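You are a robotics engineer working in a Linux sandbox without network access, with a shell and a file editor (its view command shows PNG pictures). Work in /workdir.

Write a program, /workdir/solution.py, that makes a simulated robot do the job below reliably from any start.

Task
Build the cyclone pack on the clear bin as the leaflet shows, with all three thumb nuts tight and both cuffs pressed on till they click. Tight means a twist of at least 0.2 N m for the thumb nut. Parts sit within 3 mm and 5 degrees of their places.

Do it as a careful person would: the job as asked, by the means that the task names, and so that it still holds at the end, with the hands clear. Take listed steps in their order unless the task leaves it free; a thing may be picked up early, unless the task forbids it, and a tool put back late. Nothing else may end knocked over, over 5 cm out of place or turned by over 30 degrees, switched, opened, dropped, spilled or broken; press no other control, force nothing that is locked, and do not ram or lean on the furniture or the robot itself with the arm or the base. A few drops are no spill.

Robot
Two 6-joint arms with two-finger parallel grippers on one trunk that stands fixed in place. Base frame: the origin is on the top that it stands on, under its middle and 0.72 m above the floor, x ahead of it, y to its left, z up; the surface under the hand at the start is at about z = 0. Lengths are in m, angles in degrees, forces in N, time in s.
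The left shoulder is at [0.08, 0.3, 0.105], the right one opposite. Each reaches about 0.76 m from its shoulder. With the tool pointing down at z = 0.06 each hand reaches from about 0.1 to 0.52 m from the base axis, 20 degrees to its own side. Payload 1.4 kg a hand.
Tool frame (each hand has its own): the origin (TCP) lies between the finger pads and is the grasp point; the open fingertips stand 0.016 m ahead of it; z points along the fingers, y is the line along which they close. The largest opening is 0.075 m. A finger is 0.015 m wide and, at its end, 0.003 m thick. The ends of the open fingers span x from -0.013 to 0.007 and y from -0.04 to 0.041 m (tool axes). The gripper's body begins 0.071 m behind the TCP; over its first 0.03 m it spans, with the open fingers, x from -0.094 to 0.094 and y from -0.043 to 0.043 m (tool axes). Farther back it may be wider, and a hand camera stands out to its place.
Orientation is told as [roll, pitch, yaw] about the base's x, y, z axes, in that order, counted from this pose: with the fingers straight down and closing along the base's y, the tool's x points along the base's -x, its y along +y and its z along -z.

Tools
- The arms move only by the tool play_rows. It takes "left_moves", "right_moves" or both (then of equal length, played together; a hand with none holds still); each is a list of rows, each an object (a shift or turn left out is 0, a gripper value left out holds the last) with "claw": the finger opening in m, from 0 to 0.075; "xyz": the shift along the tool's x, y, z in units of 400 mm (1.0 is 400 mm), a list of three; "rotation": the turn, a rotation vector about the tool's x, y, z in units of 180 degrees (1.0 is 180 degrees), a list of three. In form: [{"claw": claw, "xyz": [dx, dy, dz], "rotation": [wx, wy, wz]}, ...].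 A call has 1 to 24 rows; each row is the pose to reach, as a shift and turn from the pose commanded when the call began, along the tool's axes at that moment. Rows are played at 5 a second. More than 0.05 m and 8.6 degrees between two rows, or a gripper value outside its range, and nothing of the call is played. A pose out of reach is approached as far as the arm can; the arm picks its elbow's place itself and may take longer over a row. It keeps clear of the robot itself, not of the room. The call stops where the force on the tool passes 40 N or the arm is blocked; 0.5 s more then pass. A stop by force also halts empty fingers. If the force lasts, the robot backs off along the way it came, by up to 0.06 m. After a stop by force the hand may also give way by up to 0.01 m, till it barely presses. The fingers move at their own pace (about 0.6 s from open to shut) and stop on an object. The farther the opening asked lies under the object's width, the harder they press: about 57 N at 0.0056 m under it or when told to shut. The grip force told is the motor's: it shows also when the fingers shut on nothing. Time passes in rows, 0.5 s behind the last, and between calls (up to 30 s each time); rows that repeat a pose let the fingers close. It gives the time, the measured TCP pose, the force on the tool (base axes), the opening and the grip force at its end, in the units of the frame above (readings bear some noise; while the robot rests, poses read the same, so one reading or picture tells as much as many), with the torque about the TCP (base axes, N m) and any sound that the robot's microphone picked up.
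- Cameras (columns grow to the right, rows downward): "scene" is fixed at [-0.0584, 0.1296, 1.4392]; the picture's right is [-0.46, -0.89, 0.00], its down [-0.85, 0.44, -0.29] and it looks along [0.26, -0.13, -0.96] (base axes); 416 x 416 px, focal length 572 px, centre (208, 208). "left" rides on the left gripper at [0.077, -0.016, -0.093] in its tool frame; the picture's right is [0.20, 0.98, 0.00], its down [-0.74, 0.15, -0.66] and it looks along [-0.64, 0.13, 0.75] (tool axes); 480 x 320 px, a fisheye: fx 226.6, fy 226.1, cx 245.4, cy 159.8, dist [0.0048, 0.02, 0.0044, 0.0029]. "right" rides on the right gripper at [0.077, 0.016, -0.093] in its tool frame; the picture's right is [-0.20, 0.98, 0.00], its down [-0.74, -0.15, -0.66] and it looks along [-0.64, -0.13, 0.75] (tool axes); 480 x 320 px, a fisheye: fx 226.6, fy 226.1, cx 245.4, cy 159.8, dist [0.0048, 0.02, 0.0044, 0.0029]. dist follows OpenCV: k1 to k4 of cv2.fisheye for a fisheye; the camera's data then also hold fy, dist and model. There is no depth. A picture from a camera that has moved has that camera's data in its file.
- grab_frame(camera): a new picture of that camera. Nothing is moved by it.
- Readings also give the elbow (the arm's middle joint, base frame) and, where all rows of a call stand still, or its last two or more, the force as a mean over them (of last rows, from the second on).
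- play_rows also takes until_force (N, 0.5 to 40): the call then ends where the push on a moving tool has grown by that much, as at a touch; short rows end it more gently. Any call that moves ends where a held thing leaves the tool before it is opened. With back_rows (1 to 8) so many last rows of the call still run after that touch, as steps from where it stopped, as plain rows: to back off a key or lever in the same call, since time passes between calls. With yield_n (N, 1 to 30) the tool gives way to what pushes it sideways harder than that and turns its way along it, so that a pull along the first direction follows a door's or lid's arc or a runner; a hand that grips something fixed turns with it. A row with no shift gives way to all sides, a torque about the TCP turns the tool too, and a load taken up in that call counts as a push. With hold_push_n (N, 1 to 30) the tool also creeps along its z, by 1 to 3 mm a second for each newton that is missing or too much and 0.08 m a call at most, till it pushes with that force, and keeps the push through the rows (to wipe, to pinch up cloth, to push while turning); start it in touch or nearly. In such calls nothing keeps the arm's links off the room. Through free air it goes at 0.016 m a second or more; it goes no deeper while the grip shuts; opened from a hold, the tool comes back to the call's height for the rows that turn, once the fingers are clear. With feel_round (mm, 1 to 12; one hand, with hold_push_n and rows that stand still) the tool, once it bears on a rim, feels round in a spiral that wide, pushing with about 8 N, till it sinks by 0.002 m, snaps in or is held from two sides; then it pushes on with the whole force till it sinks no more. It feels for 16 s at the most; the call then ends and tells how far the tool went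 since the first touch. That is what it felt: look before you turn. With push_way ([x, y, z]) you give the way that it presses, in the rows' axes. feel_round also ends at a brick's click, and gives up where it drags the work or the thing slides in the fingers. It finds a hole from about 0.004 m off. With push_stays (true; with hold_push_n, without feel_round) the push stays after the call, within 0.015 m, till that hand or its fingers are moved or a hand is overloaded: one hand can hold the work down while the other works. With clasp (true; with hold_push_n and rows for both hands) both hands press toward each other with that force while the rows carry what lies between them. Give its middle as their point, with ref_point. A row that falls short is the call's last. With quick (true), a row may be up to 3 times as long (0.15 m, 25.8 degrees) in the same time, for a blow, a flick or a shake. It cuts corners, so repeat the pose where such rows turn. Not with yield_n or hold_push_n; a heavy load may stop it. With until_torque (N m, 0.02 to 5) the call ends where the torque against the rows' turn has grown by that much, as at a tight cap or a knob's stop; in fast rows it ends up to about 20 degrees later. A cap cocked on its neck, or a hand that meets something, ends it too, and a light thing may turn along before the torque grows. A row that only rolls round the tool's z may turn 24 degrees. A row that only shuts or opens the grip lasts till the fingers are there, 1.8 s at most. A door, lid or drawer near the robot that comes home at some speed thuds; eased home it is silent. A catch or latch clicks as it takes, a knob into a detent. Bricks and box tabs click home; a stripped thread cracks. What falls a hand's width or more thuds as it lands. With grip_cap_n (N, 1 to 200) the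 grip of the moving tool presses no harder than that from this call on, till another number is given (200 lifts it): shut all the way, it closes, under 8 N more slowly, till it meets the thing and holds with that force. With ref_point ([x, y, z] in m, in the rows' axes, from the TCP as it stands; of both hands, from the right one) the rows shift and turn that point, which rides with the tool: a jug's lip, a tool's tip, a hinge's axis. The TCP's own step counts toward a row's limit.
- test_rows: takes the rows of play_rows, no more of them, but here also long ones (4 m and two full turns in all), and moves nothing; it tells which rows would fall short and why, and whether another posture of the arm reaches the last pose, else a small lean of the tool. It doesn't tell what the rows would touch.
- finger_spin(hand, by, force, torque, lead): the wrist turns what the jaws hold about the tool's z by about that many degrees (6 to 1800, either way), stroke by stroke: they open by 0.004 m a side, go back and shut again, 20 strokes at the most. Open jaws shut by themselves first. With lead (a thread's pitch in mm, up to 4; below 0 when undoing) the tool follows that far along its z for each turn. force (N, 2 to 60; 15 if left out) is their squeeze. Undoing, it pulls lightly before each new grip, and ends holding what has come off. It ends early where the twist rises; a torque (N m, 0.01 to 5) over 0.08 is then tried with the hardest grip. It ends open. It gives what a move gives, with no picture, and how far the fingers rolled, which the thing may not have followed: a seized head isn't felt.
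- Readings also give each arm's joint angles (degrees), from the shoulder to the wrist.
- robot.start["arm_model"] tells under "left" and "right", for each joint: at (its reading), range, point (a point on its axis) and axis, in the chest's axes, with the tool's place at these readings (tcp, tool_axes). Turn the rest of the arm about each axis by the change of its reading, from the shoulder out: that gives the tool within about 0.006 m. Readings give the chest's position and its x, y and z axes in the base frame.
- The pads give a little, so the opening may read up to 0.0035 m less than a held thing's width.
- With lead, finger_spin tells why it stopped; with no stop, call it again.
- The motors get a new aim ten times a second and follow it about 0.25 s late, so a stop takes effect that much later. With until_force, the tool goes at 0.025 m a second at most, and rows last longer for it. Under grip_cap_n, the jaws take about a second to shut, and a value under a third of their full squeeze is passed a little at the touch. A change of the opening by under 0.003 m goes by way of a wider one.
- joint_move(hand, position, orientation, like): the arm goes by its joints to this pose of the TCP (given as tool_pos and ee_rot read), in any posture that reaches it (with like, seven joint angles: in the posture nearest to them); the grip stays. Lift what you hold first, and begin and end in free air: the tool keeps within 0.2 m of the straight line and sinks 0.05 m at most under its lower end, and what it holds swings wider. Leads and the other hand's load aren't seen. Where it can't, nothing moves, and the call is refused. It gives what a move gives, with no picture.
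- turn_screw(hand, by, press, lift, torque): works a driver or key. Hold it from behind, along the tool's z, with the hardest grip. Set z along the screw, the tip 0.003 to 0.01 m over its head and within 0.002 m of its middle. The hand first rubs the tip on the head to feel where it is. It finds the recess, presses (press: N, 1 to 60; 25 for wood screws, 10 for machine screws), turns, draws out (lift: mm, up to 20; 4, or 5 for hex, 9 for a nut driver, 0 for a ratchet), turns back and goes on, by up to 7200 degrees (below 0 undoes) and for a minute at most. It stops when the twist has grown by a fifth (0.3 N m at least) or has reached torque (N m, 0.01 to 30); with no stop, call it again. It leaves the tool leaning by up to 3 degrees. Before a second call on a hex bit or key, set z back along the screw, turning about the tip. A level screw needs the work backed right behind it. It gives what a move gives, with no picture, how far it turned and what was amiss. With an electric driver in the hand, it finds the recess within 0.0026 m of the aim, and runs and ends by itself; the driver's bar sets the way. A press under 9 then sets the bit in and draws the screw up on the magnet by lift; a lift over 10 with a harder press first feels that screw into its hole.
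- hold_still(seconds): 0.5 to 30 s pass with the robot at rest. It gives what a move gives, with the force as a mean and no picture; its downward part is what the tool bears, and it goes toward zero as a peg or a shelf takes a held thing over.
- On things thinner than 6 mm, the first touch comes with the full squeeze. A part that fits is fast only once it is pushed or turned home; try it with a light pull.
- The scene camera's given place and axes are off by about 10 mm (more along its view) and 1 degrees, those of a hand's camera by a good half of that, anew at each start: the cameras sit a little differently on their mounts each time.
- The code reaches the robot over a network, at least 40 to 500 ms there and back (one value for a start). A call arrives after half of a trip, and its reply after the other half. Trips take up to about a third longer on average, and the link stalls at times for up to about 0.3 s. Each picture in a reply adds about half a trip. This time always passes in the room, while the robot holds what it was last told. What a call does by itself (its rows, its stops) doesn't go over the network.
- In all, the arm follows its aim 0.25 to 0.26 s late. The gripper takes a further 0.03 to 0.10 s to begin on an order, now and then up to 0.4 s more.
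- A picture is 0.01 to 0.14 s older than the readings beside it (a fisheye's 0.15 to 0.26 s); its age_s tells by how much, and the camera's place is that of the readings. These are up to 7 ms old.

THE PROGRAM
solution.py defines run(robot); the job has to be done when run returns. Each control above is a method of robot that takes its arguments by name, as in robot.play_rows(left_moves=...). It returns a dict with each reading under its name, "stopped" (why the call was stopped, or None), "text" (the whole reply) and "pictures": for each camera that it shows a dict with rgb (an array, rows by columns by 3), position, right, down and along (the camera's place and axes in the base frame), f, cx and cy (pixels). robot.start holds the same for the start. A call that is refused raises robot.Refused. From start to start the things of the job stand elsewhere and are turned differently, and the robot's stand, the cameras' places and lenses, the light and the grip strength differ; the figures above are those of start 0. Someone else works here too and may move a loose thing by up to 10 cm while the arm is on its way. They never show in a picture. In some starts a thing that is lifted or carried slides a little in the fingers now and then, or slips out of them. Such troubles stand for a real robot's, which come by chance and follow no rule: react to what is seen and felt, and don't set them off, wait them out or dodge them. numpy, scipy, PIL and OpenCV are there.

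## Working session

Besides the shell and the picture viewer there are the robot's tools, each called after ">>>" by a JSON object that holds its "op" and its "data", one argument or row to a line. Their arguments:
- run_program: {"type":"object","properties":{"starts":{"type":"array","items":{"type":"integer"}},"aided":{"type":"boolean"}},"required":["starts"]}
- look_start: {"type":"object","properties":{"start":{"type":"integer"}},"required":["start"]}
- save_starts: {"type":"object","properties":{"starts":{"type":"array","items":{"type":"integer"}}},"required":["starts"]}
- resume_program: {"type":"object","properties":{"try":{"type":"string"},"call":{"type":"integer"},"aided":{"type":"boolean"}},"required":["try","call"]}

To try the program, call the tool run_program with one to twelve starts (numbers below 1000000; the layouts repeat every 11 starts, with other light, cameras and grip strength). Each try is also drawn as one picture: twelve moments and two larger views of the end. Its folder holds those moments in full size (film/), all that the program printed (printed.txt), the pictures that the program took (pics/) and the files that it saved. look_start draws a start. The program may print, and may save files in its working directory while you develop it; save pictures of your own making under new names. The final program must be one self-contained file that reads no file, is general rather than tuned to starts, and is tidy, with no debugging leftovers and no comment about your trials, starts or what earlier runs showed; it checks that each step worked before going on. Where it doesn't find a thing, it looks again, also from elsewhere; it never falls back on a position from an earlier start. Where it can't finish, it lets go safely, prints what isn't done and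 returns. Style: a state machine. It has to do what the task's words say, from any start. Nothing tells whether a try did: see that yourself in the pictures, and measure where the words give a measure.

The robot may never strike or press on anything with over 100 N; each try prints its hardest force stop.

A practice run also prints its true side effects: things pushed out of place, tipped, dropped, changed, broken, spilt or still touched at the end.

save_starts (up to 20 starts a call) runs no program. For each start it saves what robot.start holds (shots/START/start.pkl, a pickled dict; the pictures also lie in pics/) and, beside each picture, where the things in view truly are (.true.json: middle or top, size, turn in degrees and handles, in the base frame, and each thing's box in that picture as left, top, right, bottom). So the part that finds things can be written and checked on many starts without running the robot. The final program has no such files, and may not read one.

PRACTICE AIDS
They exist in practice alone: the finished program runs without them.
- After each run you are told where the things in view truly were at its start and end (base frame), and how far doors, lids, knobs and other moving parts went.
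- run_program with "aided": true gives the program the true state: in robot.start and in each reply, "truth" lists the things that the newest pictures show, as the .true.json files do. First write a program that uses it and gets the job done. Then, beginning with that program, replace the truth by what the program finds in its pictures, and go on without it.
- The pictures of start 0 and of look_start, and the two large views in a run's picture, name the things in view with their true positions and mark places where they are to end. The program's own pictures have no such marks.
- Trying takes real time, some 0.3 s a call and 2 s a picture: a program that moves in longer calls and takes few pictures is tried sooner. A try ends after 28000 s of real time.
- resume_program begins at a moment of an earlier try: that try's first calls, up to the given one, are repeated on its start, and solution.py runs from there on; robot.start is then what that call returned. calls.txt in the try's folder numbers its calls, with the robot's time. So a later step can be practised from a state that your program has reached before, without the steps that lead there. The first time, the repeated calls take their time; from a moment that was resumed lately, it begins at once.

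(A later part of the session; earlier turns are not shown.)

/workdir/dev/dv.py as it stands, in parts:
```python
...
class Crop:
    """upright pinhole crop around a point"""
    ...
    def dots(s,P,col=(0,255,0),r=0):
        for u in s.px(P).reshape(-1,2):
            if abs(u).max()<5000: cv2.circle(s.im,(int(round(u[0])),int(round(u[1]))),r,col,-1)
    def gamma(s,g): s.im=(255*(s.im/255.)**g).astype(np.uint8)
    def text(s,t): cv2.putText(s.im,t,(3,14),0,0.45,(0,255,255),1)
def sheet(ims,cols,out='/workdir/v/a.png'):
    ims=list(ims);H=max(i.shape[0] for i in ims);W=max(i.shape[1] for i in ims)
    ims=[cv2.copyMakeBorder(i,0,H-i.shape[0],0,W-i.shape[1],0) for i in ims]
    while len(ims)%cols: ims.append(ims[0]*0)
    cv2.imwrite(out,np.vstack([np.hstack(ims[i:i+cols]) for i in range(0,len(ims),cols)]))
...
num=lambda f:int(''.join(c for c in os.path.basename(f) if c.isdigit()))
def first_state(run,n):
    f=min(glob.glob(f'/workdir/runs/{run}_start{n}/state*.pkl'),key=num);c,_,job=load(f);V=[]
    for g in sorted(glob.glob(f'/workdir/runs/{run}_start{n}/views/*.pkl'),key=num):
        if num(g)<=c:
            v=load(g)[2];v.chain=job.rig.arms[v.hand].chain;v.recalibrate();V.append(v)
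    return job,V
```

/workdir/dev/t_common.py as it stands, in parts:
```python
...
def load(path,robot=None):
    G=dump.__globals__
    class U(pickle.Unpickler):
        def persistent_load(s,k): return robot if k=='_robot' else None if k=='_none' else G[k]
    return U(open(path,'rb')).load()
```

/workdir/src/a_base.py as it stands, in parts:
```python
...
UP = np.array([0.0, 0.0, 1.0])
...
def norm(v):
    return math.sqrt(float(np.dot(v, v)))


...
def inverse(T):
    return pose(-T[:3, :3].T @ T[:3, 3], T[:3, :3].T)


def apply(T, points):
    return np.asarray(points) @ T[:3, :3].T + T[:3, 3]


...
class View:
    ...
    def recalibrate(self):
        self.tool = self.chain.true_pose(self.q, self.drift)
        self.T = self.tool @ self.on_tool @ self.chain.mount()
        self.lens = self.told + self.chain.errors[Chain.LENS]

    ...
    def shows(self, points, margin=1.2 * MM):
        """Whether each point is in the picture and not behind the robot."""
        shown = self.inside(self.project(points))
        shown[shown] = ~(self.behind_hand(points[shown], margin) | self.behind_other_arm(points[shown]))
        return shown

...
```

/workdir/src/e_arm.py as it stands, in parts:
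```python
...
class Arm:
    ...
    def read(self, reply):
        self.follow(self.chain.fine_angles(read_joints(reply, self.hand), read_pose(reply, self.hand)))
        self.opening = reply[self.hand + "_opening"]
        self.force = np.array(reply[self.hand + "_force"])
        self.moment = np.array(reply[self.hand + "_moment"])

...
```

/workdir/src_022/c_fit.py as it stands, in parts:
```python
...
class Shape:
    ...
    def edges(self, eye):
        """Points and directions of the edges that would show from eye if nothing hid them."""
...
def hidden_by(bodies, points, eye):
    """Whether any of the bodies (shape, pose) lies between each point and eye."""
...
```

>>> {"op": "run_program", "data": {
  "starts": [1,2,3,4,5,6,7,8,9,10],
  "aided": true
}}

```text
start 1: the program ran to its end; ended at 390 s after 188 calls; force stops 0; side effects: none; picture: runs/023_start1/film.png
truly, at the start (base frame, m): red dust tube middle [0.259, -0.048, 0.039], turned 137.0 degrees; mesh shroud middle [0.196, 0.1, 0.026], turned 84.0 degrees; black cone carrier middle [0.318, 0.277, 0.022], turned -90.0 degrees; purple cone middle [0.33, 0.147, 0.022], turned -44.0 degrees; purple cone middle [0.249, 0.028, 0.022], turned -55.0 degrees; purple cone middle [0.442, -0.149, 0.022], turned 79.0 degrees; purple cone middle [0.508, -0.246, 0.022], turned -80.0 degrees; purple cone middle [0.245, -0.319, 0.022], turned 25.0 degrees; purple cone middle [0.519, -0.199, 0.022], turned -142.0 degrees; orange gasket middle [0.474, 0.263, 0.008], turned -91.0 degrees; grey vortex plate middle [0.379, -0.266, 0.018], turned -88.0 degrees; white pleated filter middle [0.504, 0.052, 0.016], turned 94.0 degrees; blue foam sleeve middle [0.158, -0.005, 0.016],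 turned -45.0 degrees; purple filter lid middle [0.674, -0.255, 0.03], turned -38.0 degrees; thumb nut middle [0.268, 0.113, 0.008], turned -50.0 degrees; thumb nut middle [0.382, 0.146, 0.008], turned 36.0 degrees
truly, at the end (base frame, m): red dust tube middle [0.259, -0.048, 0.039], turned 137.0 degrees; mesh shroud middle [0.196, 0.1, 0.026], turned 84.0 degrees; black cone carrier middle [0.318, 0.277, 0.022], turned -90.0 degrees; purple cone middle [0.478, -0.349, 0.01], turned 149.0 degrees; purple cone middle [0.249, 0.028, 0.022], turned -55.0 degrees; purple cone middle [0.442, -0.149, 0.022], turned 79.0 degrees; purple cone middle [0.508, -0.246, 0.022], turned -80.0 degrees; purple cone middle [0.245, -0.319, 0.022], turned 25.0 degrees; purple cone middle [0.519, -0.199, 0.022], turned -142.0 degrees; orange gasket middle [0.474, 0.263, 0.008], turned -91.0 degrees; grey vortex plate middle [0.378, -0.266, 0.018], turned -88.0 degrees; white pleated filter middle [0.504, 0.052, 0.016], turned 94.0 degrees; blue foam sleeve middle [0.158, -0.005, 0.016], turned -45.0 degrees; purple filter lid middle [0.674, -0.255, 0.03], turned -38.0 degrees; thumb nut middle [0.098, 0.105, 0.008], turned 71.0 degrees; thumb nut middle [0.554, -0.386, 0.008], turned 30.0 degrees
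Setback: the purple cone slipped out of the fingers.
Setback: the thumb nut slipped out of the fingers.
Setback: the green inlet cuff slipped out of the fingers.
left: ['green inlet cuff']

start 2: the program ran to its end; ended at 524 s after 232 calls; force stops 0; side effects: none; picture: runs/023_start2/film.png
truly, at the start (base frame, m): red dust tube middle [0.22, -0.069, 0.039], turned -139.0 degrees; mesh shroud middle [0.475, 0.122, 0.026], turned 90.0 degrees; black cone carrier middle [0.219, 0.235, 0.022], turned 145.0 degrees; purple cone middle [0.132, -0.254, 0.022], turned 113.0 degrees; purple cone middle [0.237, 0.035, 0.022], turned 166.0 degrees; purple cone middle [0.161, 0.07, 0.022], turned -155.0 degrees; purple cone middle [0.315, -0.253, 0.022], turned 170.0 degrees; purple cone middle [0.144, -0.095, 0.022], turned -68.0 degrees; purple cone middle [0.261, -0.308, 0.022], turned 111.0 degrees; orange gasket middle [0.431, 0.342, 0.008], turned -169.0 degrees; grey vortex plate middle [0.426, -0.277, 0.018], turned -92.0 degrees; white pleated filter middle [0.235, -0.244, 0.016], turned 26.0 degrees; blue foam sleeve middle [0.5, -0.046, 0.016], turned -135.0 degrees; purple filter lid middle [0.59, -0.239, 0.03], turned -7.0 degrees; thumb nut middle [0.351, -0.101, 0.008], turned 53.0 degrees; thumb nut middle [0.502, 0.052, 0.008], turned -93.0 degrees
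truly, at the end (base frame, m): red dust tube middle [0.314, 0.158, 0.039], turned -109.0 degrees; mesh shroud middle [0.475, 0.122, 0.026], turned 90.0 degrees; black cone carrier middle [0.218, 0.236, 0.022], turned 146.0 degrees; purple cone middle [0.132, -0.254, 0.022], turned 113.0 degrees; purple cone middle [0.237, 0.035, 0.022], turned 166.0 degrees; purple cone middle [0.161, 0.07, 0.022], turned -155.0 degrees; purple cone middle [0.315, -0.253, 0.022], turned 170.0 degrees; purple cone middle [0.144, -0.095, 0.022], turned -68.0 degrees; purple cone middle [0.261, -0.308, 0.022], turned 111.0 degrees; orange gasket middle [0.431, 0.342, 0.008], turned -169.0 degrees; grey vortex plate middle [0.426, -0.277, 0.018], turned -92.0 degrees; white pleated filter middle [0.235, -0.244, 0.016], turned 26.0 degrees; blue foam sleeve middle [0.5, -0.046, 0.016], turned -135.0 degrees; purple filter lid middle [0.59, -0.239, 0.03], turned -7.0 degrees; thumb nut middle [0.335, 0.263, 0.008], turned -47.0 degrees; thumb nut middle [0.502, 0.052, 0.008], turned -93.0 degrees
Setback: the thumb nut slipped out of the fingers.
Setback: the yellow outlet cuff slipped out of the fingers.
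Setback: the yellow outlet cuff needs a new grip.
Setback: the red dust tube slipped out of the fingers.
left: ['red dust tube']

start 3: the program ran to its end; ended at 836 s after 412 calls; force stops 0; side effects: none; picture: runs/023_start3/film.png
truly, at the start (base frame, m): red dust tube middle [0.162, 0.144, 0.039], turned 137.0 degrees; mesh shroud middle [0.128, -0.087, 0.026], turned 125.0 degrees; black cone carrier middle [0.289, 0.282, 0.022], turned -76.0 degrees; purple cone middle [0.192, -0.218, 0.022], turned -130.0 degrees; purple cone middle [0.499, 0.126, 0.022], turned -86.0 degrees; purple cone middle [0.35, 0.147, 0.022], turned 44.0 degrees; purple cone middle [0.359, 0.087, 0.022], turned 16.0 degrees; purple cone middle [0.248, 0.046, 0.022], turned -156.0 degrees; purple cone middle [0.45, 0.123, 0.022], turned -42.0 degrees; orange gasket middle [0.474, 0.253, 0.008], turned -95.0 degrees; grey vortex plate middle [0.435, -0.264, 0.018], turned -90.0 degrees; white pleated filter middle [0.308, -0.273, 0.016], turned -43.0 degrees; blue foam sleeve middle [0.401, -0.139, 0.016], turned -107.0 degrees; purple filter lid middle [0.623, -0.277, 0.03], turned -23.0 degrees; thumb nut middle [0.278, 0.115, 0.008], turned 106.0 degrees; thumb nut middle [0.514, -0.032, 0.008], turned -17.0 degrees
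truly, at the end (base frame, m): red dust tube middle [0.162, 0.144, 0.039], turned 137.0 degrees; mesh shroud middle [0.128, -0.087, 0.026], turned 125.0 degrees; black cone carrier middle [0.289, 0.282, 0.022], turned -76.0 degrees; purple cone middle [0.192, -0.218, 0.022], turned -130.0 degrees; purple cone middle [0.499, 0.126, 0.022], turned -86.0 degrees; purple cone middle [0.35, 0.147, 0.022], turned 44.0 degrees; purple cone middle [0.359, 0.087, 0.022], turned 16.0 degrees; purple cone middle [0.154, 0.034, 0.022], turned 174.0 degrees; purple cone middle [0.45, 0.123, 0.022], turned -42.0 degrees; orange gasket middle [0.474, 0.253, 0.008], turned -95.0 degrees; grey vortex plate middle [0.435, -0.264, 0.018], turned -90.0 degrees; white pleated filter middle [0.191, 0.068, 0.021], turned 67.0 degrees; blue foam sleeve middle [0.401, -0.139, 0.016], turned -107.0 degrees; purple filter lid middle [0.623, -0.277, 0.03], turned -23.0 degrees; thumb nut middle [0.268, -0.322, 0.008], turned 46.0 degrees; thumb nut middle [0.514, -0.032, 0.008], turned -17.0 degrees
Setback: the white pleated filter slipped out of the fingers.
Setback: the purple cone slipped out of the fingers.
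Setback: the thumb nut slipped out of the fingers.
left: ['thumb nut']

start 4: the program ran to its end; ended at 902 s after 438 calls; force stops 0; side effects: none; picture: runs/023_start4/film.png
truly, at the start (base frame, m): red dust tube middle [0.21, 0.024, 0.039], turned -12.0 degrees; mesh shroud middle [0.37, 0.128, 0.026], turned -69.0 degrees; black cone carrier middle [0.278, 0.324, 0.022], turned 1.0 degrees; purple cone middle [0.111, 0.154, 0.022], turned -33.0 degrees; purple cone middle [0.069, -0.087, 0.022], turned 117.0 degrees; purple cone middle [0.17, -0.278, 0.022], turned 25.0 degrees; purple cone middle [0.246, 0.1, 0.022], turned 137.0 degrees; purple cone middle [0.143, -0.07, 0.022], turned 92.0 degrees; purple cone middle [0.041, -0.159, 0.022], turned -43.0 degrees; orange gasket middle [0.465, 0.263, 0.008], turned -3.0 degrees; grey vortex plate middle [0.398, -0.246, 0.018], turned -89.0 degrees; white pleated filter middle [0.265, 0.21, 0.016], turned -138.0 degrees; blue foam sleeve middle [0.4, -0.128, 0.016], turned -168.0 degrees; purple filter lid middle [0.631, -0.265, 0.03], turned 179.0 degrees; thumb nut middle [0.495, 0.055, 0.008], turned 126.0 degrees; thumb nut middle [0.526, -0.108, 0.008], turned -15.0 degrees
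truly, at the end (base frame, m): red dust tube middle [0.21, 0.024, 0.039], turned -12.0 degrees; mesh shroud middle [0.37, 0.128, 0.026], turned -69.0 degrees; black cone carrier middle [0.278, 0.324, 0.022], turned 1.0 degrees; purple cone middle [0.111, 0.154, 0.022], turned -33.0 degrees; purple cone middle [0.069, -0.087, 0.022], turned 117.0 degrees; purple cone middle [0.17, -0.278, 0.022], turned 25.0 degrees; purple cone middle [0.246, 0.1, 0.022], turned 137.0 degrees; purple cone middle [0.143, -0.07, 0.022], turned 92.0 degrees; purple cone middle [0.041, -0.159, 0.022], turned -43.0 degrees; orange gasket middle [0.465, 0.263, 0.008], turned -3.0 degrees; grey vortex plate middle [0.398, -0.246, 0.018], turned -89.0 degrees; white pleated filter middle [0.265, 0.21, 0.016], turned -138.0 degrees; blue foam sleeve middle [0.481, -0.156, 0.016], turned 34.0 degrees; purple filter lid middle [0.631, -0.265, 0.03], turned 179.0 degrees; thumb nut middle [0.207, 0.164, 0.008], turned 127.0 degrees; thumb nut middle [0.276, -0.052, 0.008], turned -178.0 degrees
Setback: the blue foam sleeve slipped out of the fingers.
Setback: the blue foam sleeve needs a new grip.
Setback: the thumb nut slipped out of the fingers.
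Setback: the thumb nut needs a new grip.
Setback: the thumb nut needs a new grip.
Setback: the yellow outlet cuff slipped out of the fingers.
left: ['yellow outlet cuff']

start 5: the program ran to its end; ended at 1559 s after 733 calls; force stops 0; side effects: none; picture: runs/023_start5/film.png
truly, at the start (base frame, m): red dust tube middle [0.212, 0.108, 0.039], turned 66.0 degrees; mesh shroud middle [0.333, 0.15, 0.026], turned -91.0 degrees; black cone carrier middle [0.26, 0.296, 0.022], turned -58.0 degrees; purple cone middle [0.276, 0.041, 0.022], turned 177.0 degrees; purple cone middle [0.081, -0.055, 0.022], turned -167.0 degrees; purple cone middle [0.114, -0.104, 0.022], turned -161.0 degrees; purple cone middle [0.489, 0.013, 0.022], turned 10.0 degrees; purple cone middle [0.342, -0.341, 0.022], turned 120.0 degrees; purple cone middle [0.487, -0.107, 0.022], turned -117.0 degrees; orange gasket middle [0.462, 0.213, 0.008], turned -86.0 degrees; grey vortex plate middle [0.382, -0.235, 0.018], turned -94.0 degrees; white pleated filter middle [0.396, -0.119, 0.016], turned -94.0 degrees; blue foam sleeve middle [0.212, -0.055, 0.016], turned -127.0 degrees; purple filter lid middle [0.598, -0.256, 0.03], turned -165.0 degrees; thumb nut middle [0.517, -0.054, 0.008], turned 103.0 degrees; thumb nut middle [0.33, -0.12, 0.008], turned -120.0 degrees
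truly, at the end (base frame, m): red dust tube middle [0.212, 0.108, 0.039], turned 66.0 degrees; mesh shroud middle [0.162, 0.036, 0.027], turned 60.0 degrees; black cone carrier middle [0.26, 0.296, 0.022], turned -58.0 degrees; purple cone middle [0.276, 0.041, 0.022], turned 177.0 degrees; purple cone middle [0.081, -0.055, 0.022], turned -167.0 degrees; purple cone middle [0.114, -0.104, 0.022], turned -161.0 degrees; purple cone middle [0.489, 0.013, 0.022], turned 10.0 degrees; purple cone middle [0.342, -0.341, 0.022], turned 120.0 degrees; purple cone middle [0.478, -0.323, 0.022], turned -147.0 degrees; orange gasket middle [0.462, 0.213, 0.008], turned -86.0 degrees; grey vortex plate middle [0.382, -0.235, 0.018], turned -94.0 degrees; white pleated filter middle [0.396, -0.119, 0.016], turned -94.0 degrees; blue foam sleeve middle [0.212, -0.055, 0.016], turned -127.0 degrees; purple filter lid middle [0.598, -0.256, 0.03], turned -165.0 degrees; thumb nut middle [0.517, -0.054, 0.008], turned 103.0 degrees; thumb nut middle [0.33, -0.12, 0.008], turned -120.0 degrees
Setback: the mesh shroud slipped out of the fingers.
Setback: the mesh shroud has shifted.
Setback: the mesh shroud needs a new grip.
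Setback: the mesh shroud is not where it was.
Setback: the green inlet cuff slipped out of the fingers.
Setback: the mesh shroud is not where it was.
Setback: the purple cone slipped out of the fingers.
left: ['purple cone']

start 6: the program ran to its end; ended at 692 s after 271 calls; force stops 0; side effects: none; picture: runs/023_start6/film.png
truly, at the start (base frame, m): red dust tube middle [0.272, 0.125, 0.039], turned -179.0 degrees; mesh shroud middle [0.441, 0.103, 0.026], turned 28.0 degrees; black cone carrier middle [0.213, 0.271, 0.022], turned 98.0 degrees; purple cone middle [0.185, 0.076, 0.022], turned 14.0 degrees; purple cone middle [0.238, 0.067, 0.022], turned -53.0 degrees; purple cone middle [0.22, -0.052, 0.022], turned -159.0 degrees; purple cone middle [0.227, 0.011, 0.022], turned -126.0 degrees; purple cone middle [0.218, -0.305, 0.022], turned 176.0 degrees; purple cone middle [0.107, -0.152, 0.022], turned 47.0 degrees; orange gasket middle [0.463, 0.246, 0.008], turned -100.0 degrees; grey vortex plate middle [0.398, -0.235, 0.018], turned -99.0 degrees; white pleated filter middle [0.48, -0.11, 0.016], turned -93.0 degrees; blue foam sleeve middle [0.506, -0.025, 0.016], turned -151.0 degrees; purple filter lid middle [0.587, -0.247, 0.03], turned -163.0 degrees; thumb nut middle [0.126, 0.082, 0.008], turned -76.0 degrees; thumb nut middle [0.523, 0.07, 0.008], turned 79.0 degrees
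truly, at the end (base frame, m): red dust tube middle [0.355, 0.277, 0.039], turned -91.0 degrees; mesh shroud middle [0.441, 0.103, 0.026], turned 28.0 degrees; black cone carrier middle [0.213, 0.271, 0.022], turned 98.0 degrees; purple cone middle [0.207, 0.045, 0.01], turned 3.0 degrees; purple cone middle [0.238, 0.067, 0.022], turned -53.0 degrees; purple cone middle [0.22, -0.052, 0.022], turned -159.0 degrees; purple cone middle [0.227, 0.011, 0.022], turned -125.0 degrees; purple cone middle [0.218, -0.305, 0.022], turned 176.0 degrees; purple cone middle [0.107, -0.152, 0.022], turned 47.0 degrees; orange gasket middle [0.463, 0.246, 0.008], turned -100.0 degrees; grey vortex plate middle [0.398, -0.235, 0.018], turned -99.0 degrees; white pleated filter middle [0.48, -0.11, 0.016], turned -93.0 degrees; blue foam sleeve middle [0.506, -0.025, 0.016], turned -151.0 degrees; purple filter lid middle [0.587, -0.247, 0.03], turned -163.0 degrees; thumb nut middle [0.126, 0.082, 0.008], turned -76.0 degrees; thumb nut middle [0.196, 0.111, 0.008], turned 143.0 degrees
Setback: the red dust tube slipped out of the fingers.
Setback: the red dust tube needs a new grip.
Setback: the red dust tube needs a new grip.
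Setback: the thumb nut slipped out of the fingers.
left: ['purple filter lid']

start 7: the program ran to its end; ended at 306 s after 151 calls; force stops 0; side effects: none; picture: runs/023_start7/film.png
truly, at the start (base frame, m): red dust tube middle [0.332, 0.13, 0.039], turned 93.0 degrees; mesh shroud middle [0.471, -0.123, 0.026], turned -9.0 degrees; black cone carrier middle [0.26, 0.253, 0.022], turned -174.0 degrees; purple cone middle [0.139, 0.028, 0.022], turned -161.0 degrees; purple cone middle [0.172, 0.137, 0.022], turned -143.0 degrees; purple cone middle [0.183, -0.025, 0.022], turned -155.0 degrees; purple cone middle [0.497, -0.048, 0.022], turned 169.0 degrees; purple cone middle [0.271, 0.12, 0.022], turned -52.0 degrees; purple cone middle [0.204, -0.18, 0.022], turned 89.0 degrees; orange gasket middle [0.459, 0.294, 0.008], turned -160.0 degrees; grey vortex plate middle [0.416, -0.262, 0.018], turned 95.0 degrees; white pleated filter middle [0.191, -0.263, 0.016], turned 24.0 degrees; blue foam sleeve middle [0.104, -0.046, 0.016], turned 56.0 degrees; purple filter lid middle [0.601, -0.271, 0.03], turned -90.0 degrees; thumb nut middle [0.393, -0.136, 0.008], turned -142.0 degrees; thumb nut middle [0.493, 0.003, 0.008], turned -130.0 degrees
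truly, at the end (base frame, m): red dust tube middle [0.332, 0.13, 0.039], turned 93.0 degrees; mesh shroud middle [0.471, -0.123, 0.026], turned -9.0 degrees; black cone carrier middle [0.26, 0.253, 0.022], turned -174.0 degrees; purple cone middle [0.139, 0.028, 0.022], turned -161.0 degrees; purple cone middle [0.172, 0.137, 0.022], turned -143.0 degrees; purple cone middle [0.183, -0.025, 0.022], turned -155.0 degrees; purple cone middle [0.497, -0.048, 0.022], turned 169.0 degrees; purple cone middle [0.271, 0.12, 0.022], turned -52.0 degrees; purple cone middle [0.204, -0.18, 0.022], turned 89.0 degrees; orange gasket middle [0.459, 0.294, 0.008], turned -160.0 degrees; grey vortex plate middle [0.416, -0.262, 0.018], turned 95.0 degrees; white pleated filter middle [0.162, -0.119, 0.016], turned 99.0 degrees; blue foam sleeve middle [0.104, -0.046, 0.016], turned 56.0 degrees; purple filter lid middle [0.601, -0.271, 0.03], turned -90.0 degrees; thumb nut middle [0.225, -0.118, 0.012], turned 166.0 degrees; thumb nut middle [0.493, 0.003, 0.008], turned -130.0 degrees
Setback: the thumb nut slipped out of the fingers.
Setback: the white pleated filter slipped out of the fingers.
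left: ['white pleated filter']

start 8: the program ran to its end; ended at 1071 s after 441 calls; force stops 0; side effects: none; picture: runs/023_start8/film.png
truly, at the start (base frame, m): red dust tube middle [0.296, 0.146, 0.039], turned 73.0 degrees; mesh shroud middle [0.364, -0.121, 0.026], turned -91.0 degrees; black cone carrier middle [0.27, 0.267, 0.022], turned 171.0 degrees; purple cone middle [0.279, -0.316, 0.022], turned 123.0 degrees; purple cone middle [0.516, 0.095, 0.022], turned 62.0 degrees; purple cone middle [0.447, 0.135, 0.022], turned 82.0 degrees; purple cone middle [0.236, -0.008, 0.022], turned -139.0 degrees; purple cone middle [0.193, -0.114, 0.022], turned 167.0 degrees; purple cone middle [0.514, -0.036, 0.022], turned -61.0 degrees; orange gasket middle [0.46, 0.263, 0.008], turned -90.0 degrees; grey vortex plate middle [0.398, -0.272, 0.018], turned -178.0 degrees; white pleated filter middle [0.115, 0.05, 0.016], turned 45.0 degrees; blue foam sleeve middle [0.443, -0.147, 0.016], turned -83.0 degrees; purple filter lid middle [0.58, -0.255, 0.03], turned 163.0 degrees; thumb nut middle [0.398, 0.109, 0.008], turned -178.0 degrees; thumb nut middle [0.225, 0.084, 0.008], turned 141.0 degrees
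truly, at the end (base frame, m): red dust tube middle [0.234, 0.141, 0.039], turned 69.0 degrees; mesh shroud middle [0.159, 0.041, 0.027], turned 173.0 degrees; black cone carrier middle [0.27, 0.267, 0.022], turned 171.0 degrees; purple cone middle [0.279, -0.316, 0.022], turned 123.0 degrees; purple cone middle [0.516, 0.095, 0.022], turned 62.0 degrees; purple cone middle [0.447, 0.135, 0.022], turned 82.0 degrees; purple cone middle [0.236, -0.008, 0.022], turned -139.0 degrees; purple cone middle [0.193, -0.114, 0.022], turned 167.0 degrees; purple cone middle [0.514, -0.036, 0.022], turned -61.0 degrees; orange gasket middle [0.46, 0.263, 0.008], turned -90.0 degrees; grey vortex plate middle [0.398, -0.272, 0.018], turned -178.0 degrees; white pleated filter middle [0.107, 0.059, 0.016], turned 47.0 degrees; blue foam sleeve middle [0.443, -0.147, 0.016], turned -83.0 degrees; purple filter lid middle [0.58, -0.255, 0.03], turned 163.0 degrees; thumb nut middle [0.398, 0.109, 0.008], turned -178.0 degrees; thumb nut middle [0.225, 0.084, 0.008], turned 141.0 degrees
Setback: the yellow outlet cuff slipped out of the fingers.
Setback: the mesh shroud slipped out of the fingers.
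Setback: the thumb nut slipped out of the fingers.
left: ['thumb nut']

start 9: the program ran to its end; ended at 285 s after 152 calls; force stops 0; side effects: none; picture: runs/023_start9/film.png
truly, at the start (base frame, m): red dust tube middle [0.113, 0.075, 0.039], turned 95.0 degrees; mesh shroud middle [0.276, 0.152, 0.026], turned 149.0 degrees; black cone carrier middle [0.207, 0.28, 0.022], turned 94.0 degrees; purple cone middle [0.203, 0.146, 0.022], turned -7.0 degrees; purple cone middle [0.228, -0.071, 0.022], turned 174.0 degrees; purple cone middle [0.52, -0.209, 0.022], turned 84.0 degrees; purple cone middle [0.518, -0.261, 0.022], turned -175.0 degrees; purple cone middle [0.188, 0.027, 0.022], turned 10.0 degrees; purple cone middle [0.181, -0.149, 0.022], turned 50.0 degrees; orange gasket middle [0.42, 0.28, 0.008], turned 25.0 degrees; grey vortex plate middle [0.416, -0.245, 0.018], turned -90.0 degrees; white pleated filter middle [0.353, -0.125, 0.016], turned 161.0 degrees; blue foam sleeve middle [0.457, -0.123, 0.016], turned -81.0 degrees; purple filter lid middle [0.637, -0.262, 0.03], turned -110.0 degrees; thumb nut middle [0.248, 0.037, 0.008], turned -127.0 degrees; thumb nut middle [0.486, 0.029, 0.008], turned -9.0 degrees
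truly, at the end (base frame, m): red dust tube middle [0.113, 0.075, 0.039], turned 95.0 degrees; mesh shroud middle [0.276, 0.152, 0.026], turned 149.0 degrees; black cone carrier middle [0.207, 0.28, 0.022], turned 94.0 degrees; purple cone middle [0.375, -0.281, 0.01], turned 1.0 degrees; purple cone middle [0.228, -0.071, 0.022], turned 174.0 degrees; purple cone middle [0.52, -0.209, 0.022], turned 84.0 degrees; purple cone middle [0.518, -0.261, 0.022], turned -175.0 degrees; purple cone middle [0.188, 0.027, 0.022], turned 10.0 degrees; purple cone middle [0.181, -0.149, 0.022], turned 50.0 degrees; orange gasket middle [0.42, 0.28, 0.008], turned 25.0 degrees; grey vortex plate middle [0.257, -0.325, 0.018], turned -119.0 degrees; white pleated filter middle [0.353, -0.125, 0.016], turned 161.0 degrees; blue foam sleeve middle [0.457, -0.123, 0.016], turned -81.0 degrees; purple filter lid middle [0.637, -0.262, 0.03], turned -110.0 degrees; thumb nut middle [0.248, 0.037, 0.008], turned -127.0 degrees; thumb nut middle [0.486, 0.029, 0.008], turned -9.0 degrees
Setback: the grey vortex plate slipped out of the fingers.
Setback: the purple cone slipped out of the fingers.
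left: ['purple cone']

start 10: the program ran to its end; ended at 367 s after 175 calls; force stops 0; side effects: none; picture: runs/023_start10/film.png
truly, at the start (base frame, m): red dust tube middle [0.474, 0.218, 0.039], turned -118.0 degrees; mesh shroud middle [0.287, 0.142, 0.026], turned 161.0 degrees; black cone carrier middle [0.318, 0.267, 0.022], turned -85.0 degrees; purple cone middle [0.528, -0.05, 0.022], turned -138.0 degrees; purple cone middle [0.461, -0.12, 0.022], turned 136.0 degrees; purple cone middle [0.481, -0.344, 0.022], turned -4.0 degrees; purple cone middle [0.395, 0.141, 0.022], turned -92.0 degrees; orange gasket middle [0.479, 0.335, 0.008], turned 0.0 degrees; grey vortex plate middle [0.417, -0.236, 0.018], turned -90.0 degrees; white pleated filter middle [0.182, -0.081, 0.016], turned 99.0 degrees; blue foam sleeve middle [0.178, 0.044, 0.016], turned 118.0 degrees; purple filter lid middle [0.607, -0.243, 0.03], turned 41.0 degrees; thumb nut middle [0.106, 0.051, 0.008], turned 101.0 degrees; thumb nut middle [0.484, 0.053, 0.008], turned 162.0 degrees; thumb nut middle [0.209, 0.15, 0.008], turned -146.0 degrees; yellow outlet cuff middle [0.227, -0.316, 0.014], turned -8.0 degrees
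truly, at the end (base frame, m): red dust tube middle [0.474, 0.218, 0.039], turned -118.0 degrees; mesh shroud middle [0.287, 0.142, 0.026], turned 161.0 degrees; black cone carrier middle [0.318, 0.267, 0.022], turned -85.0 degrees; purple cone middle [0.125, -0.216, 0.022], turned -37.0 degrees; purple cone middle [0.528, -0.05, 0.022], turned -138.0 degrees; purple cone middle [0.461, -0.12, 0.022], turned 136.0 degrees; purple cone middle [0.481, -0.344, 0.022], turned -4.0 degrees; purple cone middle [0.395, 0.141, 0.022], turned -92.0 degrees; orange gasket middle [0.479, 0.335, 0.008], turned 0.0 degrees; grey vortex plate middle [0.417, -0.236, 0.018], turned -90.0 degrees; white pleated filter middle [0.182, -0.081, 0.016], turned 99.0 degrees; blue foam sleeve middle [0.163, 0.119, 0.016], turned 116.0 degrees; purple filter lid middle [0.607, -0.243, 0.03], turned 41.0 degrees; thumb nut middle [0.106, 0.051, 0.008], turned 101.0 degrees; thumb nut middle [0.48, 0.118, 0.008], turned -177.0 degrees; yellow outlet cuff middle [0.227, -0.316, 0.014], turned -8.0 degrees
Setback: the thumb nut slipped out of the fingers.
Setback: the blue foam sleeve is not where it was.
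Setback: the blue foam sleeve slipped out of the fingers.
left: ['black cone carrier']
```

```bash
cd /workdir; for n in 1 2 3 4 5 6 7 8 9 10; do echo "--- $n"; grep -h "####\|cannot\|planned\|stock [0-9] \|stock 1\|Traceback\|REFUSED" runs/023_start$n/log.txt | sed 's/array//g; s/  */ /g; s/missing \[\] fallen \[\]//; s/purple //g; s/thumb //g' | cut -c1-150 | uniq -f2; done | cut -d' ' -f1,3- | head -150
```

```text
---
[82 #### DROP cone 0 0.12
[115 stock 6 
[115 #### FOUND [(([ 498.2, -243.2, 21.8]), 0)]
[115 #### DROP nut 65 0.06
[150 stock 6 
[150 #### FOUND [(([ 494.7, -242.9, 7.5]), 0)]
[150 #### DROP green inlet cuff 65 0.06
[186 stock 6 
[186 #### FOUND [(([ 369.7, -379.4, 18.3]), 0)]
---
[82 #### DROP nut 0 0.2
[119 stock 6 
[119 #### FOUND [(([342.5, 264.5, 7.7]), 0)]
[119 #### DROP yellow outlet cuff 65 0.06
[152 stock 6 missing [] fallen [('yellow outlet cuff', ([287.8, 168.7, 15.6]), 90)]
[152 #### FOUND [(([287.8, 168.7, 15.6]), 90)]
[152 planned 8 4
[194 stock 6 
[194 #### FOUND [(([195.7, 119.1, 13.5]), 0)]
[194 #### DROP red dust tube 0 0.15
[230 stock 6 
[230 #### FOUND [(([321.4, 158.3, 38.5]), 0)]
---
[82 #### DROP white pleated filter 65 0.06
[118 stock 6 missing ['white pleated filter'] fallen []
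[183 stock 12 missing ['white pleated filter'] fallen []
[227 #### FOUND []
[227 #### DROP cone 0 0.15
[263 stock 6 missing ['white pleated filter'] fallen []
[329 stock 12 missing ['white pleated filter'] fallen []
[376 #### FOUND [(([161.3, 37.7, 21.6]), 0)]
[376 #### DROP nut 0 0.15
[410 stock 6 missing [] fallen [('white pleated filter', ([513.8, 66. , 22.1]), 90)]
[410 #### FOUND [(([ 280.3, -317. , 6.9]), 0)]
---
[82 #### DROP blue foam sleeve 65 0.06
[117 stock 6 missing [] fallen [('blue foam sleeve', ([ 247.1, -303.5, 26.9]), 90)]
[117 #### FOUND [(([ 247.1, -303.5, 26.9]), 90)]
[117 planned 8 2
[157 stock 6 
[157 #### FOUND [(([ 476.9, -155.3, 15. ]), 0)]
[157 #### DROP nut 65 0.1
[191 stock 6 missing ['nut'] fallen []
[253 stock 12 missing [] fallen [('nut', ([ 231.3, -344.8, 12.2]), 90)]
[253 #### FOUND [(([ 231.3, -344.8, 12.2]), 90)]
[253 planned 5 26
[294 stock 6 missing ['nut'] fallen []
[357 stock 12 missing [] fallen [('nut', ([ 277.9, -277.6, 12.4]), 90)]
[357 #### FOUND [(([ 277.9, -277.6, 12.4]), 90)]
[357 planned 8 4
[400 stock 6 
[400 #### FOUND [(([201.3, 163.9, 4.8]), 0)]
[400 #### DROP yellow outlet cuff 0 0.2
[436 stock 6 
[436 #### FOUND [(([ 240. , -320.9, 13.5]), 0)]
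---
[126 stock 12 missing ['nut'] fallen []
[211 stock 12 missing [] fallen [('nut', ([ -5.2, 198.4, 12.1]), 90)]
[211 #### DROP mesh shroud 60 0.06
[246 stock 6 missing ['mesh shroud'] fallen [('nut', ([ -5.2, 198.4, 12.1]), 90)]
[266 stock 6 missing [] fallen [('nut', ([ -5.2, 198.4, 12.1]), 90), ('mesh shroud', ([ 422.6, -342.9, 27.4]), 90)]
[266 #### FOUND [(([ 422.6, -342.9, 27.4]), 90)]
[266 planned 13 20
[270 #### FOUND [(([ 422.8, -338.6, 27.2]), 90)]
[270 planned 11 16
[314 stock 6 missing ['mesh shroud'] fallen []
[375 stock 12 missing [] fallen [('mesh shroud', ([154.2, 37.7, 28.1]), 90)]
[375 #### FOUND [(([154.2, 37.7, 28.1]), 90)]
[375 planned 8 3
[399 stock 6 missing ['mesh shroud'] fallen []
[461 stock 12 missing ['mesh shroud'] fallen []
[506 #### FOUND []
[506 #### DROP green inlet cuff 0 0.2
[546 stock 6 missing [] fallen [('mesh shroud', ([445.8, -84.2, 28.1]), 90)]
[546 #### FOUND [(([321.3, 158. , 17.3]), 0)]
[546 #### DROP cone 0 0.1
[572 stock 6 missing ['mesh shroud'] fallen []
[591 stock 6 missing [] fallen [('mesh shroud', ([787.7, -73.7, 28.2]), 90)]
[624 stock 6 missing ['mesh shroud'] fallen []
[688 stock 12 missing ['mesh shroud'] fallen []
[731 #### FOUND [(([ 344.3, -336.2, 22. ]), 0)]
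---
[82 #### DROP red dust tube 45 0.06
[117 stock 6 missing ['red dust tube'] fallen []
[136 stock 6 missing [] fallen [('red dust tube', ([369. , 283.4, 23.1]), 99)]
[136 #### FOUND [(([369. , 283.4, 23.1]), 99)]
[136 planned 12 16
[176 stock 6 missing [] fallen [('red dust tube', ([320. , 161.1, 19.6]), 99)]
[176 #### FOUND [(([320. , 161.1, 19.6]), 99)]
[176 planned 9 1
[214 stock 6 
[214 #### FOUND [(([361.8, 275.5, 39.2]), 0)]
[214 #### DROP nut 0 0.2
[249 stock 6 missing ['nut'] fallen []
[269 stock 6 
[269 #### FOUND [(([201.1, 109.7, 7.1]), 0)]
[269 #### DROP filter lid 0 0.2
[269 cannot
---
[82 #### DROP nut 75 0.03
[116 stock 6 
[116 #### FOUND [(([422.5, -65.5, 7.4]), 0)]
[116 #### DROP orange gasket 0 0.2
[116 cannot
[116 #### DROP white pleated filter 0 0.2
[149 stock 6 
[149 #### FOUND [(([ 160.8, -117.7, 15.7]), 0)]
---
[82 #### DROP yellow outlet cuff 65 0.1
[121 stock 6 missing ['yellow outlet cuff'] fallen []
[142 stock 6 
[142 #### FOUND [(([127.6, 114.2, 13.8]), 0)]
[142 #### DROP mesh shroud 0 0.2
[178 stock 6 missing ['mesh shroud'] fallen []
[216 stock 11 missing ['mesh shroud'] fallen []
[258 stock 12 missing ['mesh shroud'] fallen []
[299 #### FOUND []
[299 #### DROP nut 65 0.08
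[333 stock 6 missing ['mesh shroud'] fallen []
[352 stock 6 missing ['mesh shroud', 'yellow outlet cuff'] fallen []
[397 stock 12 missing ['mesh shroud', 'nut'] fallen [('yellow outlet cuff', ([127.9, 117.1, 15.7]), 90)]
[439 stock 12 missing ['red dust tube', 'mesh shroud', 'nut'] fallen []
[439 #### FOUND []
---
[82 #### DROP green inlet cuff 65 0.1
[82 cannot
[82 #### DROP grey vortex plate 0 0.2
[115 stock 6 
[115 #### FOUND [(([ 241.5, -317.9, 17.4]), 0)]
[115 #### DROP cone 0 0.2
[150 stock 6 
[150 #### FOUND [(([ 514.9, -206.5, 21.8]), 0)]
---
[82 #### DROP nut 0 0.25
[116 stock 6 
[116 #### FOUND [(([478.2, 117.1, 7.3]), 0)]
[116 #### DROP blue foam sleeve 0 0.2
[137 stock 6 
[173 #### FOUND [(([160.7, 118. , 15.4]), 0)]
[173 #### DROP black cone carrier 0 0.2
[173 cannot
```

```bash
cd /workdir; cat >> dev/dv.py <<'E'
def state_at(run,n,c):
    f=min((f for f in glob.glob(f'/workdir/runs/{run}_start{n}/state*.pkl') if num(f)>=c),key=num);return load(f)[2]
def views_in(run,n,a,b,job=None):
    V=[]
    for g in sorted(glob.glob(f'/workdir/runs/{run}_start{n}/views/*.pkl'),key=num):
        if a<=num(g)<=b:
            v=load(g)[2];v.call=num(g)
            if job: v.chain=job.rig.arms[v.hand].chain;v.recalibrate()
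            V.append(v)
    return V
def overlay(v,kind,T,half=None,n=200):
    C=Crop(v,apply(T,UP*kind.height/2),half or max(kind.radius*1.5,kind.height*0.8),n);C.gamma(0.8)
    p,_=kind.shape.edges(apply(inverse(T),v.T[:3,3]));p=apply(T,p);C.dots(p[~hidden_by([(kind.shape,T)],p,v.T[:3,3])]);C.text(str(getattr(v,'call','')));return C.im
def nearest(V,p,k):
    p=np.array(p,float);return sorted([v for v in V if v.shows(p[None])[0]],key=lambda v:norm(v.T[:3,3]-p))[:k]
E
cat > dev/r7.py <<'E'
exec(open('/workdir/dev/dv.py').read())
ims=[]
for n,a,b,p,h in((3,100,410,(.198,.07,.02),.05),(5,320,506,(.154,.038,.027),.06),(8,160,299,(.162,.041,.027),.06),(4,380,400,(.2013,.1639,.007),.022),(7,100,149,(.224,-.117,.012),.022)):
    V=nearest(views_in('023',n,a,b),p,7)
    for v in V: C=Crop(v,p,h,200);C.gamma(.8);C.text(f'{n}:{v.call}');ims.append(C.im)
    ims+=[ims[0]*0]*(7-len(V))
sheet(ims,7)
E
python3 dev/r7.py; grep -h "stock" runs/022_start5/log.txt | head -5; python3 - <<'E'
import json,glob
for f in glob.glob('/workdir/shots/5/pics/*scene.true.json'):
    d=json.load(open(f));print([(t['name'],t.get('middle') or t.get('centre')) for t in (d if isinstance(d,list) else d['things']) if 'nut' in t['name']])
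E
```

```text
[82 131]    stock 38 missing ['thumb nut']
[82 131]    stock 38 missing ['thumb nut']
[118 207]    stock 10 missing ['thumb nut']
[159 276]    fit take_stock/fit sleeve q 0.63 140 [-1.2 -0.5  0.4  0.   0.   0. ]
[159 276]    fit take_stock/fit tube q 0.68 95 [-1.2 -0.1  0.2  0.   0.   0. ]
[('thumb nut', [0.517, -0.054, 0.008]), ('thumb nut', [0.33, -0.12, 0.008])]
```

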